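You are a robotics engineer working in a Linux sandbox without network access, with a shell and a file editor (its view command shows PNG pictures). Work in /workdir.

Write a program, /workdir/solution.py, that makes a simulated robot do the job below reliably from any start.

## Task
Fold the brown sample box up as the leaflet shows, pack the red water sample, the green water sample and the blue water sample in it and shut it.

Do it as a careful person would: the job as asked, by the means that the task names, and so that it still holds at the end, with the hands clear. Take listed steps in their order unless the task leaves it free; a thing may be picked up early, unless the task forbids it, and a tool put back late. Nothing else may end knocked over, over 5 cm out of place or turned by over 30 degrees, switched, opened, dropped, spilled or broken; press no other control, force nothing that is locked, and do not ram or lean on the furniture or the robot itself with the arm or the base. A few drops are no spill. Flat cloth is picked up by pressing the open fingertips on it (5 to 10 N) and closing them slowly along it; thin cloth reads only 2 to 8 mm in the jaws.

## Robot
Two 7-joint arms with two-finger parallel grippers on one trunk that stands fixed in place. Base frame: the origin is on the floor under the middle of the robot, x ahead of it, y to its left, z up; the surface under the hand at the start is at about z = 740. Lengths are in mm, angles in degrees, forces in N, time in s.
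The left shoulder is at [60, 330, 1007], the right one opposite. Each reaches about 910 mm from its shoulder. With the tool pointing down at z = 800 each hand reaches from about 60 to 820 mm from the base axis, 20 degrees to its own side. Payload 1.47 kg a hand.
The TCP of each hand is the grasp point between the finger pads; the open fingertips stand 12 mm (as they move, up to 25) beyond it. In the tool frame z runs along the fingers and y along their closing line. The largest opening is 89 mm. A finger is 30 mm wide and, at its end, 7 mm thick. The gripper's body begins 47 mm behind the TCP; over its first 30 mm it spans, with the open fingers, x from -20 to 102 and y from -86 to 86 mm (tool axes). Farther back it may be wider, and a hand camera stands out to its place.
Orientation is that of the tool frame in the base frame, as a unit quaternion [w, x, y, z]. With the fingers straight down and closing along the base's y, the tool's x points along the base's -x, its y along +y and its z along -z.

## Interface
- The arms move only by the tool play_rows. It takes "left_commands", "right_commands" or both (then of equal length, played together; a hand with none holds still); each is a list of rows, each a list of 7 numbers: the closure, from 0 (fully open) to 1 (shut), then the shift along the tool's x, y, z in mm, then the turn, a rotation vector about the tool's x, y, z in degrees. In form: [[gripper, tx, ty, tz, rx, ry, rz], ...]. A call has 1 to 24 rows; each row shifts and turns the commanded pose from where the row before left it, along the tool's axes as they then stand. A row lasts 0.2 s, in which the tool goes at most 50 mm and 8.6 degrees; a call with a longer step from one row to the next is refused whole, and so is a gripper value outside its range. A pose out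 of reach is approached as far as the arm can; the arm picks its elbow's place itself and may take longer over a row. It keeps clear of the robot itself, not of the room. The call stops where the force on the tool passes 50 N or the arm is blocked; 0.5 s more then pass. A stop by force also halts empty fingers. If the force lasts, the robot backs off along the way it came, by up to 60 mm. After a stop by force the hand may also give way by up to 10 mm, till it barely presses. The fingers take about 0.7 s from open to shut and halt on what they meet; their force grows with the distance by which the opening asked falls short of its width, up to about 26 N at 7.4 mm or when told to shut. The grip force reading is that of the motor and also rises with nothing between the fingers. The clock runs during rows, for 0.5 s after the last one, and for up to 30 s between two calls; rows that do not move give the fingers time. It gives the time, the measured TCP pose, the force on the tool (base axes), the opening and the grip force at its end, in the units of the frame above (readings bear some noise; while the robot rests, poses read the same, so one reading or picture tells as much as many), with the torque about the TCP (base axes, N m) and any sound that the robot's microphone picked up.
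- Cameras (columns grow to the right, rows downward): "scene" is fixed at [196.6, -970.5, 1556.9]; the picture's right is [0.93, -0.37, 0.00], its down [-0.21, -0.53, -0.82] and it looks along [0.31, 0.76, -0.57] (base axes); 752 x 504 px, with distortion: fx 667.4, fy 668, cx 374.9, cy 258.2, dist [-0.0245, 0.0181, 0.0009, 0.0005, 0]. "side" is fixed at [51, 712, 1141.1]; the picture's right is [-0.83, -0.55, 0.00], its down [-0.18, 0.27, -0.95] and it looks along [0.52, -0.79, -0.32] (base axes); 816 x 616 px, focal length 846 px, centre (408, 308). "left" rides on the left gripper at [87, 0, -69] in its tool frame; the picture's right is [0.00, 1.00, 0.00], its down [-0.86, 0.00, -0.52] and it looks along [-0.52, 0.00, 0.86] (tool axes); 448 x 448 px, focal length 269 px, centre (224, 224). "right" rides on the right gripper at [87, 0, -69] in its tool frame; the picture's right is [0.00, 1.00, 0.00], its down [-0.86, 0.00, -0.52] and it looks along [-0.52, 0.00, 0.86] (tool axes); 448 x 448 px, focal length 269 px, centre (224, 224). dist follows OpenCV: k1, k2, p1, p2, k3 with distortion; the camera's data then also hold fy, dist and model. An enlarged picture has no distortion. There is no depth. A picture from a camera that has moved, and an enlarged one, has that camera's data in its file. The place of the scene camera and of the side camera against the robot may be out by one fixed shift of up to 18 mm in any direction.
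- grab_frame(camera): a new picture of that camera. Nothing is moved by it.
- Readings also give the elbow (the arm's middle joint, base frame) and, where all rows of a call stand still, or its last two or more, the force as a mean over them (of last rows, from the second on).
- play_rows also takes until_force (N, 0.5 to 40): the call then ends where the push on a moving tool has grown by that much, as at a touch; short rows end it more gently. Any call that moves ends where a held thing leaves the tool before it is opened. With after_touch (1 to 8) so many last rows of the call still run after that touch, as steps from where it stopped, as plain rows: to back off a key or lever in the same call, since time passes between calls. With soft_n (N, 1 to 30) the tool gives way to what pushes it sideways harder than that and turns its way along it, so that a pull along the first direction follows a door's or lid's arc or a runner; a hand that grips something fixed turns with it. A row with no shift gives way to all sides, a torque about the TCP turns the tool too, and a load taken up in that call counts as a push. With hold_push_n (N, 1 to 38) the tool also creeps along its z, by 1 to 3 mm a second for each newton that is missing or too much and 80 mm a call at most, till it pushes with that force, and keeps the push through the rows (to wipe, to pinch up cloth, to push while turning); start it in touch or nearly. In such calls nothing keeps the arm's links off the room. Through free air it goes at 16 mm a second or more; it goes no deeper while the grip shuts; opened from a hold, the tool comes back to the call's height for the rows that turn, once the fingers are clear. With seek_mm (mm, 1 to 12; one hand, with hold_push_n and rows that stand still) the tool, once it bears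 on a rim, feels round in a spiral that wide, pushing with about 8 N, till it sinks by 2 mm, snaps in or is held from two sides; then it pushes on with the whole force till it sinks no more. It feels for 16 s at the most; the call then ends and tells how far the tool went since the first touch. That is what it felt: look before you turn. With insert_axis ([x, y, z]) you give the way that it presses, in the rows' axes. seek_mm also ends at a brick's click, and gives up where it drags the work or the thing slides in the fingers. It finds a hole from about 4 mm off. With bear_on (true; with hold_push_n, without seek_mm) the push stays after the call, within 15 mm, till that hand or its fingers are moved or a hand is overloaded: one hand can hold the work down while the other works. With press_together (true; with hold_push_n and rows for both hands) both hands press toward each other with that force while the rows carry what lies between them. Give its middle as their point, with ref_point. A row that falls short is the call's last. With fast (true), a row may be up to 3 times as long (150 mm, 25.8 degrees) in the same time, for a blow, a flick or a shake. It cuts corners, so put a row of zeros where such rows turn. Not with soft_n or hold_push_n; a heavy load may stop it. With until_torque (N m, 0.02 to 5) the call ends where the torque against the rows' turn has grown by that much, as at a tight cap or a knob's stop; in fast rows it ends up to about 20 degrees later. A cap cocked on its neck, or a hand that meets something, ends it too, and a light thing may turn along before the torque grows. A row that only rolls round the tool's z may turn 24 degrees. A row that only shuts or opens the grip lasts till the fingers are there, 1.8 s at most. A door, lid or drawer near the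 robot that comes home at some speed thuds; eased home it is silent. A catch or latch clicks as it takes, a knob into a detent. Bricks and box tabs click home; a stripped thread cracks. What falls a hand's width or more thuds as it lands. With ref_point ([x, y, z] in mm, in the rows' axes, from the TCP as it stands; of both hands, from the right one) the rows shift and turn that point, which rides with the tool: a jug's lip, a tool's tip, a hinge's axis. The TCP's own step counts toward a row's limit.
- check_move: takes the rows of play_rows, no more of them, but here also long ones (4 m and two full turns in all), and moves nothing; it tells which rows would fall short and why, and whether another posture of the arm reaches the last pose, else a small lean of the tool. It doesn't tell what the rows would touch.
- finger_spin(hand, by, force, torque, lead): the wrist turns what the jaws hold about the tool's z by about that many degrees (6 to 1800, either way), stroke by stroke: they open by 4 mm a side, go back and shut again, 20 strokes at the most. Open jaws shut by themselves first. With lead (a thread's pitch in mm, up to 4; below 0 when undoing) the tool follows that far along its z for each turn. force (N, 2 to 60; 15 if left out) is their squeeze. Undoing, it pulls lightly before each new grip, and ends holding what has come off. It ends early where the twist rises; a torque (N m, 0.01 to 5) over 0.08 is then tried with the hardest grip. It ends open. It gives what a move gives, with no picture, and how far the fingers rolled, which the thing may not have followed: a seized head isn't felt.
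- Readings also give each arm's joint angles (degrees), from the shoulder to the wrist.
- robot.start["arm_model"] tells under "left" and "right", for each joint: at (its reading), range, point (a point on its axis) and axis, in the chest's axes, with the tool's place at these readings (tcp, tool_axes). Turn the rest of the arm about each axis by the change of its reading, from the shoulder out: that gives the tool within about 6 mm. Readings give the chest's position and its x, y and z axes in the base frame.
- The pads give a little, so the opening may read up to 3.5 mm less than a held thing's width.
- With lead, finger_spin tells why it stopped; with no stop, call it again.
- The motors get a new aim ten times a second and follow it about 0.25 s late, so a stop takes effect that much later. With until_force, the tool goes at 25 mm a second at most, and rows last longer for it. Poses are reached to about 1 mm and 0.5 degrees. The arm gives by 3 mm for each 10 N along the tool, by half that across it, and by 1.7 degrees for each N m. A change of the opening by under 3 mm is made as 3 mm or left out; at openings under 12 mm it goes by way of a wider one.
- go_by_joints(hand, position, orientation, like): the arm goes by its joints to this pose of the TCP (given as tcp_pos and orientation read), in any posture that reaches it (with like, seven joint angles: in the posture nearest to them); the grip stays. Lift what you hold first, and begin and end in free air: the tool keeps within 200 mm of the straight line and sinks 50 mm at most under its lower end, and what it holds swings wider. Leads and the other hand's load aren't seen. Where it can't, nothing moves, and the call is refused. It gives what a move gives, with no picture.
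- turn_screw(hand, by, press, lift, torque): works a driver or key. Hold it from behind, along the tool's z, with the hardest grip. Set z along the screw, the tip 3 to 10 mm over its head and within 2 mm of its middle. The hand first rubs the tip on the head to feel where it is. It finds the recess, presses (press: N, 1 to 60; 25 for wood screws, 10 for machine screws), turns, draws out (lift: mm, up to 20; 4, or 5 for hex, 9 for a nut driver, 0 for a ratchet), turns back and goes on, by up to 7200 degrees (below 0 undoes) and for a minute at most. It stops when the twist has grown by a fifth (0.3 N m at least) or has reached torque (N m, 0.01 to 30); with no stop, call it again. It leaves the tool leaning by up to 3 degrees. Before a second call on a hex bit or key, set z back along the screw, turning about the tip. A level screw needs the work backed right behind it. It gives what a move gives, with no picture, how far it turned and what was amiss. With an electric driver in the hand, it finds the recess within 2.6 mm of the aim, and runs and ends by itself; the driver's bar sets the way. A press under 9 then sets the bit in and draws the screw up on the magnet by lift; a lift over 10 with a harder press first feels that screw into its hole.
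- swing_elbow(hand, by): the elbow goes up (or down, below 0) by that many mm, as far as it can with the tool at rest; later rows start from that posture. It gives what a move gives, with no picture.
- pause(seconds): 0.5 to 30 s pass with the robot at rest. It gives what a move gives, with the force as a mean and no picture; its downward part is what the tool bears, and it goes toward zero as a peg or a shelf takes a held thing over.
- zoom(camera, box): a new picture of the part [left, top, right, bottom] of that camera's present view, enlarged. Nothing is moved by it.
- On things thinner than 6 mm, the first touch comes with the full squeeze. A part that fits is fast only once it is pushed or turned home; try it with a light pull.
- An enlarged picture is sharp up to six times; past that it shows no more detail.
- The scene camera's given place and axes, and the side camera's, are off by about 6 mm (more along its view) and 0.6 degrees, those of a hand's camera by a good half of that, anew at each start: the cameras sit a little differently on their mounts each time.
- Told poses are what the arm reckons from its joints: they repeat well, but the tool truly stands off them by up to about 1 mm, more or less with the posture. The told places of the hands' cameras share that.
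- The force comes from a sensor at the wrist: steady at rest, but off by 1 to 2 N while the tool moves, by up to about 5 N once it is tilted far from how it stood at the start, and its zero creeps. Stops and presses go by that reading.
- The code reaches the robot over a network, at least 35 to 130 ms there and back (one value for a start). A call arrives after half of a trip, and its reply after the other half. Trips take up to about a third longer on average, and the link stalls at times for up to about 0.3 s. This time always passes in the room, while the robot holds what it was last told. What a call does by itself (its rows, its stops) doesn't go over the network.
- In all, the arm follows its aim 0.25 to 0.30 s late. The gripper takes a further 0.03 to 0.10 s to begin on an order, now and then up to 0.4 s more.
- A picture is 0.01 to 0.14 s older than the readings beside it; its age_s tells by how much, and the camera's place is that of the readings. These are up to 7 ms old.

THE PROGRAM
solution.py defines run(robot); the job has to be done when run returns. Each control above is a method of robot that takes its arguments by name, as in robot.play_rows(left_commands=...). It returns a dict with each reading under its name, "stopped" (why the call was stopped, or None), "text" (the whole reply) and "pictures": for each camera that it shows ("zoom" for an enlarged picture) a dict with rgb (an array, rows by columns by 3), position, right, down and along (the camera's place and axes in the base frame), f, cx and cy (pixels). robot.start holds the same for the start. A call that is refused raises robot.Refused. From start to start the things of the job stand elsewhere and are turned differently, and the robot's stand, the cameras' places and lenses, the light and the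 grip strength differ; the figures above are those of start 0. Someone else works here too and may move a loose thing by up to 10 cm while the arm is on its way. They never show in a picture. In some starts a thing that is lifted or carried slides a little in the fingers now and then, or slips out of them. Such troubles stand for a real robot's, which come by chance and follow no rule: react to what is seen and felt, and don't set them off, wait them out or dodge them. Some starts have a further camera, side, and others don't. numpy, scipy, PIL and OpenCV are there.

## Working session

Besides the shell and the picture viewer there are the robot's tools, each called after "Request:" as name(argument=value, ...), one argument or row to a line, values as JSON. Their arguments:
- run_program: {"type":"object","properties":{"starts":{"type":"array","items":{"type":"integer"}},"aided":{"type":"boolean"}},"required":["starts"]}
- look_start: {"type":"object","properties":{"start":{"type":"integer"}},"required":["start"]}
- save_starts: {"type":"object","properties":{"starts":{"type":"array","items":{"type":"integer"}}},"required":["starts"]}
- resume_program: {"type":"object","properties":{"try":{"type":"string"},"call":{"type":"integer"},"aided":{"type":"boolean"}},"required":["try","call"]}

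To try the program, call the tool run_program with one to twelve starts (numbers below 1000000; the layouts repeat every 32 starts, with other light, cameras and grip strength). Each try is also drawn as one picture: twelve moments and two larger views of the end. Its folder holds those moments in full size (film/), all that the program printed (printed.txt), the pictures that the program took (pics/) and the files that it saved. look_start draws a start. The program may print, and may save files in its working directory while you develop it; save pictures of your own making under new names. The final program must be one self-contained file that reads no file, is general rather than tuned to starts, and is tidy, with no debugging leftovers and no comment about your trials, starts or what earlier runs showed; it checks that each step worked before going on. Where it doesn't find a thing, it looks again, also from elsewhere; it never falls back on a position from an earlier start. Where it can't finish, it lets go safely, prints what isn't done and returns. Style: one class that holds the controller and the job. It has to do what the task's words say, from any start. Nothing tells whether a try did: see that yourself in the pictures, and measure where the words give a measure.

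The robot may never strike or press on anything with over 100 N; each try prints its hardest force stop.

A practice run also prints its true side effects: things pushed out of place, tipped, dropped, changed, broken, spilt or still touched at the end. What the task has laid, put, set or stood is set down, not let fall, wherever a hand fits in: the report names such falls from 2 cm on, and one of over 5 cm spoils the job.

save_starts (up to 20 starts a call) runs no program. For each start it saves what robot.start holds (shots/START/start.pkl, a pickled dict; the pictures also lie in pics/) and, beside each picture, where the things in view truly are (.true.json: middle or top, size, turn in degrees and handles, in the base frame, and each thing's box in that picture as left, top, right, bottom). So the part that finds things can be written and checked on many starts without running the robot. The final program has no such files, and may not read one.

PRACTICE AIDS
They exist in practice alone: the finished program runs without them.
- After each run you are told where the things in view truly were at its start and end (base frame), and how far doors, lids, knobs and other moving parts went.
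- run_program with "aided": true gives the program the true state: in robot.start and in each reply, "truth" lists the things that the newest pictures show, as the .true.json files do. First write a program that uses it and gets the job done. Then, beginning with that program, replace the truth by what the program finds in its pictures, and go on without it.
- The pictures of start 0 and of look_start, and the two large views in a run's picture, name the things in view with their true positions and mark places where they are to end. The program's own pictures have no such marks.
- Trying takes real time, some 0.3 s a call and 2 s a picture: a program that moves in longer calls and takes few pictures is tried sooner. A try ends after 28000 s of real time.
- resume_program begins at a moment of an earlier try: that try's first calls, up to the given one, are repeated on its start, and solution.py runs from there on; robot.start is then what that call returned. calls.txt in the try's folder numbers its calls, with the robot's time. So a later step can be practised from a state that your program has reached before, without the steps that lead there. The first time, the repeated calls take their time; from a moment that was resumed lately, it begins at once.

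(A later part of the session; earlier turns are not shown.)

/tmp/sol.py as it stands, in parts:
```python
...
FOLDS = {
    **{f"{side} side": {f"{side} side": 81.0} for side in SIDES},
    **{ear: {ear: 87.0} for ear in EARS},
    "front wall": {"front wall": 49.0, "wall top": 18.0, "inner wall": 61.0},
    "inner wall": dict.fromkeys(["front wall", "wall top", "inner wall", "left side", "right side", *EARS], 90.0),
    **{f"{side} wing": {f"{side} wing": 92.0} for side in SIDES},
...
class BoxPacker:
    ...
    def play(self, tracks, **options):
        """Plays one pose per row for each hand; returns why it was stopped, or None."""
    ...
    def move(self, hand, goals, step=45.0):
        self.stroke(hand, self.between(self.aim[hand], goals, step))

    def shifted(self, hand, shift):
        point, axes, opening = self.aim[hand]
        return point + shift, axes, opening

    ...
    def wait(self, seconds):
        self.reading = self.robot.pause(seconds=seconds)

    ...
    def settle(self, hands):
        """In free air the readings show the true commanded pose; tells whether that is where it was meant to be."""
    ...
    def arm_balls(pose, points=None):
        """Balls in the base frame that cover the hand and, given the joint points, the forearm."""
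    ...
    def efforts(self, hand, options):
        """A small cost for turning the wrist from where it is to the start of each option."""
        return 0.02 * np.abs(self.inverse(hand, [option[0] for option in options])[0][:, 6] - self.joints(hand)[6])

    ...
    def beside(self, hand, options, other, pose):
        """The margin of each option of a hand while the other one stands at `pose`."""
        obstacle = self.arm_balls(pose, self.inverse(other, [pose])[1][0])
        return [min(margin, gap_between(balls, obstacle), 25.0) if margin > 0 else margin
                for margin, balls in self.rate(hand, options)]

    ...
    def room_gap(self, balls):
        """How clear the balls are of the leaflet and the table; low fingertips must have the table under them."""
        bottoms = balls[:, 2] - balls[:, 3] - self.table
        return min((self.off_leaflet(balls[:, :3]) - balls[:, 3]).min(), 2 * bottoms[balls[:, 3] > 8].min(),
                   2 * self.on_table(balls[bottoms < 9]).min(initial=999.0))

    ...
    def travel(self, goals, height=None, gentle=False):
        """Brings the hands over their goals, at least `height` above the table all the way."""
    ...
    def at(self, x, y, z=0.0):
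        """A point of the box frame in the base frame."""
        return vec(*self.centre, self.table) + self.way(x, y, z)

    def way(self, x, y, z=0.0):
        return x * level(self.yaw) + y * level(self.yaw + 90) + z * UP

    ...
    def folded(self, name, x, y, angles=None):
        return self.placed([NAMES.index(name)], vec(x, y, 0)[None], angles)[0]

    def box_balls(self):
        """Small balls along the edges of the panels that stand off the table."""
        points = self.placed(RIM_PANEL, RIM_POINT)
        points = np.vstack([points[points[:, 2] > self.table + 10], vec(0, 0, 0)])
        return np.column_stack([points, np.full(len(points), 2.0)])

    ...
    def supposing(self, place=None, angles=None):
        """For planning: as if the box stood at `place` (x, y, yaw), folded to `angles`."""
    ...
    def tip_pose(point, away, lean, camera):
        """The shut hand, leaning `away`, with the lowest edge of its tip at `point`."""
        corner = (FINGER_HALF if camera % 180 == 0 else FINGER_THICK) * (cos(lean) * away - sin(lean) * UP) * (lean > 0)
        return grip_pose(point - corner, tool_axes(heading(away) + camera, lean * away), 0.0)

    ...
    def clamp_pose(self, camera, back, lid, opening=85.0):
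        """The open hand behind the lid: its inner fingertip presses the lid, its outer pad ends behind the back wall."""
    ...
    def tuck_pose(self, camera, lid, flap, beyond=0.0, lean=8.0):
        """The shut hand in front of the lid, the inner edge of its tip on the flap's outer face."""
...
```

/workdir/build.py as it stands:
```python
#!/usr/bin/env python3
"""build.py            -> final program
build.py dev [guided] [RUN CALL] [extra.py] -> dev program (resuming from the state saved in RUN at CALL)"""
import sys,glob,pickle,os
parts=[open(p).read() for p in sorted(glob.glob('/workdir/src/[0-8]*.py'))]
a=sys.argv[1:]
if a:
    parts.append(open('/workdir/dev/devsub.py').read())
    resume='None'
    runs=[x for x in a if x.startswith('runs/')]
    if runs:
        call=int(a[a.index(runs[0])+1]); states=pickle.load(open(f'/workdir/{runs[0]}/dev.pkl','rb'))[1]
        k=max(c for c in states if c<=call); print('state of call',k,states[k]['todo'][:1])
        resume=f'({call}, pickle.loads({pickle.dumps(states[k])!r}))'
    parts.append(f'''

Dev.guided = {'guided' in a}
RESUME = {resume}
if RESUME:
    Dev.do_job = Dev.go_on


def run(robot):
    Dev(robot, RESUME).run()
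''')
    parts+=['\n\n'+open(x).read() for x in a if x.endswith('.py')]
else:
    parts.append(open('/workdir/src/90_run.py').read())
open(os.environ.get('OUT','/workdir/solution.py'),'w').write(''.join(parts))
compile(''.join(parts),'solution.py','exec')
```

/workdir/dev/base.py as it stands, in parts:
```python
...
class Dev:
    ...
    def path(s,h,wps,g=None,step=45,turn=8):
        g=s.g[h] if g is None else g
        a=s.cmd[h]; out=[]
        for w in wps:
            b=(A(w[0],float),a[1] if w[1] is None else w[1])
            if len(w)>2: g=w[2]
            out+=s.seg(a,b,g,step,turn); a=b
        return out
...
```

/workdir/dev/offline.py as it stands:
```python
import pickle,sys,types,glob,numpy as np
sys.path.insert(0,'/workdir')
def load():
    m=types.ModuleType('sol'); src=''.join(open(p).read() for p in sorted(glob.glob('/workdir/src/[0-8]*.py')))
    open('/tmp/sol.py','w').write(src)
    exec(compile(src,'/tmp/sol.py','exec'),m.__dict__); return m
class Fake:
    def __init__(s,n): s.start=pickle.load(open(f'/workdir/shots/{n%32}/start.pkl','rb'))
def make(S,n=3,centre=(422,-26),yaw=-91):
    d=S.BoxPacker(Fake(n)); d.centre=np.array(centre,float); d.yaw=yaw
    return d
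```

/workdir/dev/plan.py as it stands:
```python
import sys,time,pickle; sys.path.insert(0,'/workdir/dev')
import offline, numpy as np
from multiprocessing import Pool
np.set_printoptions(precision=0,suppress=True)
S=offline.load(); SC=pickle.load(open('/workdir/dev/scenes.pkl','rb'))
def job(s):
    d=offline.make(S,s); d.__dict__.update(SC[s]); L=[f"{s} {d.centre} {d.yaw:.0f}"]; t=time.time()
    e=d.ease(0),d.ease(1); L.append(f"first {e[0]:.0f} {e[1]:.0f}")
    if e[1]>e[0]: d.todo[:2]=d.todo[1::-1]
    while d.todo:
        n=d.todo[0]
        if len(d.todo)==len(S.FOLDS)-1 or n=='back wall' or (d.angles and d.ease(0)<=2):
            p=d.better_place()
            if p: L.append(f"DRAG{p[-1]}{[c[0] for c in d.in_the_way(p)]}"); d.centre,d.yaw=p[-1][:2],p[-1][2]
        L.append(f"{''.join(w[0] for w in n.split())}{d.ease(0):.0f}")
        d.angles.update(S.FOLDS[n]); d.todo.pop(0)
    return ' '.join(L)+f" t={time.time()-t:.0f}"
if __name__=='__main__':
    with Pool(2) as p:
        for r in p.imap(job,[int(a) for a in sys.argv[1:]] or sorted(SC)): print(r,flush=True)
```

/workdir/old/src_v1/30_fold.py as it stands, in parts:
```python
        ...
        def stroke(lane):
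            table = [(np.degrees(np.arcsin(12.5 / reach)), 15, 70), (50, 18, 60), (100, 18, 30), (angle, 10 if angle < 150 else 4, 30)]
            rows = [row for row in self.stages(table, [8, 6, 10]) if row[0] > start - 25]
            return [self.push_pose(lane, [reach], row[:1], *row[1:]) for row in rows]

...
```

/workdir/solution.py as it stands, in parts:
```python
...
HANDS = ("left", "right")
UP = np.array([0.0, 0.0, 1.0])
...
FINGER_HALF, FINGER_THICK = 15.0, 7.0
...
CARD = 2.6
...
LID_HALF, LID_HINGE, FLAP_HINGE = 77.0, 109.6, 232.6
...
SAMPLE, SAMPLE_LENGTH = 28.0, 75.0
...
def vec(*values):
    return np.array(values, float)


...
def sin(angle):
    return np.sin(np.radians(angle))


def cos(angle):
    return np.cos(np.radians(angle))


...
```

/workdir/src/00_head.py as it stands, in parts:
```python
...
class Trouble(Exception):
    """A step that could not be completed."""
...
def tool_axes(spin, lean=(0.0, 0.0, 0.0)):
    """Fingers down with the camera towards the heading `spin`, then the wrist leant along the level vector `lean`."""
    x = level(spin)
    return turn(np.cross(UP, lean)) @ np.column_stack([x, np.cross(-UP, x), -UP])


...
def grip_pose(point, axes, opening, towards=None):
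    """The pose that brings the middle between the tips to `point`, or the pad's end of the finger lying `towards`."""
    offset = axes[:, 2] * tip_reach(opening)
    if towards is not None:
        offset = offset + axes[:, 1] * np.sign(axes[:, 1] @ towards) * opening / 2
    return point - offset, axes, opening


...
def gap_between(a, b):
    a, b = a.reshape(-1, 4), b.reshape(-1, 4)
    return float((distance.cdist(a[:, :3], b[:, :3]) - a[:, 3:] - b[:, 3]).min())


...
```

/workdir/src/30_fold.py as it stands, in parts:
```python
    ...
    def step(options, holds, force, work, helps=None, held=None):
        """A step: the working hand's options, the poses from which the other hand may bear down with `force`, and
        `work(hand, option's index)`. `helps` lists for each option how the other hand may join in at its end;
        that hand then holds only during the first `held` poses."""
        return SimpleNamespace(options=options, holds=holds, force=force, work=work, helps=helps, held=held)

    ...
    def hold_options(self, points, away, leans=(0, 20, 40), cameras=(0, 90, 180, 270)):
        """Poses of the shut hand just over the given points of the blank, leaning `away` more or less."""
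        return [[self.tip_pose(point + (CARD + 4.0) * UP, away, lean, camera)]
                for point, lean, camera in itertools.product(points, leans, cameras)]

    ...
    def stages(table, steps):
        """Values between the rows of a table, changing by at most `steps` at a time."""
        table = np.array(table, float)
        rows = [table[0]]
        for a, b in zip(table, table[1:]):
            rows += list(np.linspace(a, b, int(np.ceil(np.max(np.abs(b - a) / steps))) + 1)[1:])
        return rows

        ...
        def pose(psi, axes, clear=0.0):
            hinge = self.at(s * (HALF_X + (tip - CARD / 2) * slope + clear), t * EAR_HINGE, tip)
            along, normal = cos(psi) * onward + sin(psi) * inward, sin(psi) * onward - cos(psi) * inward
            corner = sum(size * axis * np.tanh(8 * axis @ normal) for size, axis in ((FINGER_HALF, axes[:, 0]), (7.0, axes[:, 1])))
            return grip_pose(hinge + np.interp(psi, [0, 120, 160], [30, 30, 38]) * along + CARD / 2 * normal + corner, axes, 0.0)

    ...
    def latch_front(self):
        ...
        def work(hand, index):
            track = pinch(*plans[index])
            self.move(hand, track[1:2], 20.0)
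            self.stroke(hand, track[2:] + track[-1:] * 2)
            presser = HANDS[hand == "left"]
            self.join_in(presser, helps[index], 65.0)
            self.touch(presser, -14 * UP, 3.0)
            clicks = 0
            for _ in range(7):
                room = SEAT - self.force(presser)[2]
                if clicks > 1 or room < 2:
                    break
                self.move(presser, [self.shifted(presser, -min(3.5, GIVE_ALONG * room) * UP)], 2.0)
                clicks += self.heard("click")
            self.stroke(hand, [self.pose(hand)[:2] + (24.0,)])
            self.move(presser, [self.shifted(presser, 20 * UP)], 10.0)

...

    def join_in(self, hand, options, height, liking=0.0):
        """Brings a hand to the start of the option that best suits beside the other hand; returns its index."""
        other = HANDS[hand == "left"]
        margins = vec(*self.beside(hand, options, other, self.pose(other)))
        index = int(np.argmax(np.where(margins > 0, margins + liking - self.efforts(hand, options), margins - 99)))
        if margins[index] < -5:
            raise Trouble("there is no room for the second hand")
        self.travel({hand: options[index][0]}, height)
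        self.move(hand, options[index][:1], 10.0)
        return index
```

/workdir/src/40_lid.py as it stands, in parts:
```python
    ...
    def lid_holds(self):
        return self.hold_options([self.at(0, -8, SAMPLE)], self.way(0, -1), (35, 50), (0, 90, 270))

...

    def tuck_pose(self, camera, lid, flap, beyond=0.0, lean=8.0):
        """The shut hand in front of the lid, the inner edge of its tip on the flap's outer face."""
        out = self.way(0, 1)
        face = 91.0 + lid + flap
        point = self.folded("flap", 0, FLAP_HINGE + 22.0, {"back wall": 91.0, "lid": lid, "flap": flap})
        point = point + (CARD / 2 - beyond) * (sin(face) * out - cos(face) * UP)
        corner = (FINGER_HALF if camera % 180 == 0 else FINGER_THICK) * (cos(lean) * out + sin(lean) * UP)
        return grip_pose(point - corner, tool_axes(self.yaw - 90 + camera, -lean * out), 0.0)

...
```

```bash
cd /workdir && grep -h "pair\|clamp\|tuck \[" runs/048_start3/printed.txt | head; cat > /tmp/t2.py <<'E'
import sys; sys.path.insert(0,'/workdir/dev')
import offline, numpy as np
S=offline.load(); d=offline.make(S,3,(440,-69),0)
for n in list(S.FOLDS)[:-2]: d.angles.update(S.FOLDS[n])
def box(a):
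    with d.supposing(None,a):
        pts=[d.box_balls()]+[[(*d.folded(n,x,y),2)] for x in range(-60,61,15) for n,ys in (('lid',(200,215)),('flap',(245,255))) for y in ys]
        return np.vstack(pts)
B1=box({'back wall':90,'lid':45}); B2=box({'back wall':91,'lid':38})
for y in (-8,-20):
  for lean in (25,35,42,50):
    print(y,lean,[ (cam,round(S.gap_between(d.arm_balls(p),B1)),round(S.gap_between(d.arm_balls(p),B2)),round(d.room_gap(d.arm_balls(p)))) for cam in (0,90) for p in [d.tip_pose(d.at(0,y,30),d.way(0,-1),lean,cam)]])
for cam in (0,90):
  for y,z,lean in ((-25,45,42),(-45,56,40),(-70,58,32),(-95,60,22),(-120,65,8)):
    print(cam,y,z,lean,round(S.gap_between(d.arm_balls(d.tip_pose(d.at(0,y,z),d.way(0,-1),lean,cam)),B2)),end=' | ')
  print()
for c in (0,90):
    p=d.tuck_pose(c,68,50,-10); print(c,d.way(0,1)@(p[0]-d.at(0,0)),p[0][2]-740,[round(S.gap_between(d.arm_balls(d.tuck_pose(c,l,f,b)),d.arm_balls(d.clamp_pose(90,91,l)))) for l,f,b in ((68,102,7),(75.5,97,7))])
E
python3 /tmp/t2.py
```

```text
[395] pair 26 left 1 right 8
[478] pair 26 left 3 right 3
[520] clamp [np.float64(-14.308399396942912), np.float64(29.291708593076333)]
[530] tuck [np.float64(0.36232651839626184), np.float64(-28.577827622443984), np.float64(-32.17750774658431)]
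-8 25 [(0, -17, -21, 124), (90, -18, -16, 108)]
-8 35 [(0, -14, -12, 100), (90, -23, -18, 98)]
-8 42 [(0, -9, 1, 71), (90, -23, -12, 91)]
-8 50 [(0, 2, 10, 37), (90, -19, -6, 73)]
-20 25 [(0, -18, -15, 124), (90, -22, -17, 108)]
-20 35 [(0, -13, 0, 100), (90, -25, -15, 98)]
-20 42 [(0, -3, 12, 71), (90, -23, -11, 91)]
-20 50 [(0, 10, 14, 37), (90, -12, -5, 73)]
0 -25 45 42 7 | 0 -45 56 40 17 | 0 -70 58 32 14 | 0 -95 60 22 23 | 0 -120 65 8 35 | 
90 -25 45 42 -13 | 90 -45 56 40 -3 | 90 -70 58 32 8 | 90 -95 60 22 17 | 90 -120 65 8 20 | 
0 -92.03274460866237 109.6250444355801 [26, 14]
90 -84.1106000587298 110.73842924326061 [-3, -14]
```

```bash
cd /workdir && python3 - <<'E'
p='/workdir/src/40_lid.py'; s=open(p).read()
s=s.replace("self.hold_options([self.at(0, -8, SAMPLE)], self.way(0, -1), (35, 50), (0, 90, 270))","self.hold_options([self.at(0, -12, SAMPLE)], self.way(0, -1), (50,), (0,))")
a=s.index('    def tuck_pose')
s=s[:a]+'''    def tuck_pose(self, lid, flap, beyond, lean=8.0):
        """The shut hand in front of the lid, the inner edge of its tip on the flap's outer face or `beyond` it."""
        out, face = self.way(0, 1), 91.0 + lid + flap
        point = self.folded("flap", 0, FLAP_HINGE + 22.0, {"back wall": 91.0, "lid": lid, "flap": flap})
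        point = point + (CARD / 2 - beyond) * (sin(face) * out - cos(face) * UP)
        return grip_pose(point - FINGER_HALF * (cos(lean) * out + sin(lean) * UP), tool_axes(self.yaw - 90, -lean * out), 0.0)

    def shut_lid(self):
        """One hand brings the lid down while the other bends the flap in behind the front wall, where it wedges."""
        out, cameras = self.way(0, 1), (90, 270)
        upright, lowered = self.stages([(50, 25), (90, 25), (91, 38)], 5.0), self.stages([(91, 38), (91, 68)], 5.0)
        ready = self.tuck_pose(68, 50, -10)

        def entry(pose, shift):
            return pose[0] + shift * out, *pose[1:]

        def work(hand, index):
            camera, other = cameras[index], HANDS[hand == "left"]
            self.move(hand, [self.clamp_pose(camera, *row) for row in upright], 15.0)
            retreat = [self.tip_pose(self.at(0, y, z), -out, lean, 0) for y, z, lean in ((-15, 40, 50), (-45, 56, 42), (-95, 62, 24))]
            self.move(other, retreat + [entry(ready, -40)], 25.0)
            self.bearing.discard(other)
            if not self.settle([other]):
                self.move(other, [entry(ready, -40)])
            self.stroke(hand, [self.clamp_pose(camera, *row) for row in lowered[1:]])
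            self.move(other, [ready], 15.0)
            self.stroke(other, [self.tuck_pose(68, flap, beyond) for flap, beyond in np.linspace((52, 0), (102, TUCK), 12)])
            for lid, flap in np.linspace((68, 102), (75.5, 97), 4)[1:]:
                if self.play({hand: [self.clamp_pose(camera, 91, lid)], other: [self.tuck_pose(lid, flap, TUCK)]}):
                    raise Trouble("the flap does not go in")
            self.move(other, [self.shifted(other, -15 * out + 3 * UP)], 4.0)
            self.move(other, [self.shifted(other, -30 * out + 40 * UP)], 15.0)
            self.stroke(hand, [self.clamp_pose(camera, 91, lid) for lid in np.linspace(79, 92, 8)])
            self.wait(3.0)
            self.move(hand, [self.shifted(hand, 5 * out + 8 * UP), self.shifted(hand, 10 * out + 70 * UP)], 8.0)

        options = [[entry(self.clamp_pose(camera, *upright[0]), 35),
                    *(self.clamp_pose(camera, *row) for row in ((70, 25), (91, 38), (91, 92), (91, 55), (91, 68)))]
                   for camera in cameras]
        tucks = [[entry(ready, -40), self.tuck_pose(68, 102, TUCK)]]
        return self.step(options, self.lid_holds(), 14.0, work, [tucks] * 2, held=3)
'''
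open(p,'w').write(s)
p='/workdir/src/30_fold.py'; s=open(p).read()
a=s.index('\n    def join_in')
s=s[:a]
s=s.replace('''            presser = HANDS[hand == "left"]
            self.join_in(presser, helps[index], 65.0)
''','''            presser = HANDS[hand == "left"]
            margins = vec(*self.beside(presser, helps[index], hand, self.pose(hand)))
            if margins.max() < -3:
                raise Trouble("there is no room for the second hand")
            press = helps[index][np.argmax(margins - self.efforts(presser, helps[index]))][0]
            self.travel({presser: press}, 65.0)
            self.move(presser, [press], 10.0)
''')
open(p,'w').write(s)
E
export OMP_NUM_THREADS=1 OPENBLAS_NUM_THREADS=1; timeout 550 python3 dev/plan.py; python3 dev/dry.py 23 | tail -2; python3 build.py dev guided
```

```text
0 [570.  -9.] 75 first 30 30 ls30 DRAG[500. -30.  60.][] rs30 lbe30 rbe30 lfe30 rfe30 fw30 iw25 lw25 rw10 f14 bw9 l17 t=6
4 [616.  78.] -142 first 11 20 rs30 DRAG[ 560.   90. -180.][] ls6 lbe6 rbe30 lfe30 rfe30 fw19 iw25 lw17 DRAG[ 620.  150. -210.]['g'] rw19 f30 DRAG[ 620.  120. -180.][] bw20 l25 t=21
7 [523. -68.] -142 first 30 27 ls30 DRAG[470. -90. -90.]['r'] rs30 lbe30 rbe30 lfe30 rfe16 fw25 iw25 lw14 rw19 DRAG[470. -90. -30.][] f30 bw30 l25 t=37
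12 [543.  27.] -161 first 27 26 ls27 DRAG[ 560.   60. -210.]['r'] rs12 lbe30 rbe30 lfe10 rfe30 fw30 iw20 lw30 rw19 f30 bw28 l25 t=12
19 [517. -35.] -157 first 30 26 ls30 DRAG[ 560.   60. -210.]['g'] rs12 lbe30 rbe30 lfe10 rfe30 fw30 iw20 lw30 rw19 f30 bw28 l25 t=16
20 [ 551. -201.] 47 first 30 0 ls30 DRAG[ 530. -150.   30.][] rs30 lbe30 rbe30 lfe30 rfe30 fw30 iw18 lw30 rw18 f28 bw8 l25 t=5
23 [350. -25.] -97 first 30 22 ls30 DRAG[380. -60. -30.]['r'] rs30 lbe30 rbe30 lfe18 rfe30 fw11 iw25 lw23 rw19 f30 bw23 l14 t=6
24 [512. -16.] -146 first 30 30 ls30 DRAG[ 560.   60. -210.]['r', 'g'] rs12 lbe30 rbe30 lfe10 rfe30 fw30 iw20 lw30 rw19 f30 bw20 l25 t=25
31 [576. -32.] -96 first 30 30 ls30 DRAG[ 530.   90. -210.]['r', 'b'] rs20 lbe30 rbe30 lfe30 rfe30 fw30 iw25 lw30 DRAG[ 620.   60. -210.]['r', 'b'] rw19 f30 bw15 l17 t=28
The box is folded, packed and shut.
  sim 395 calls 202 cpu 11 worst 11
```

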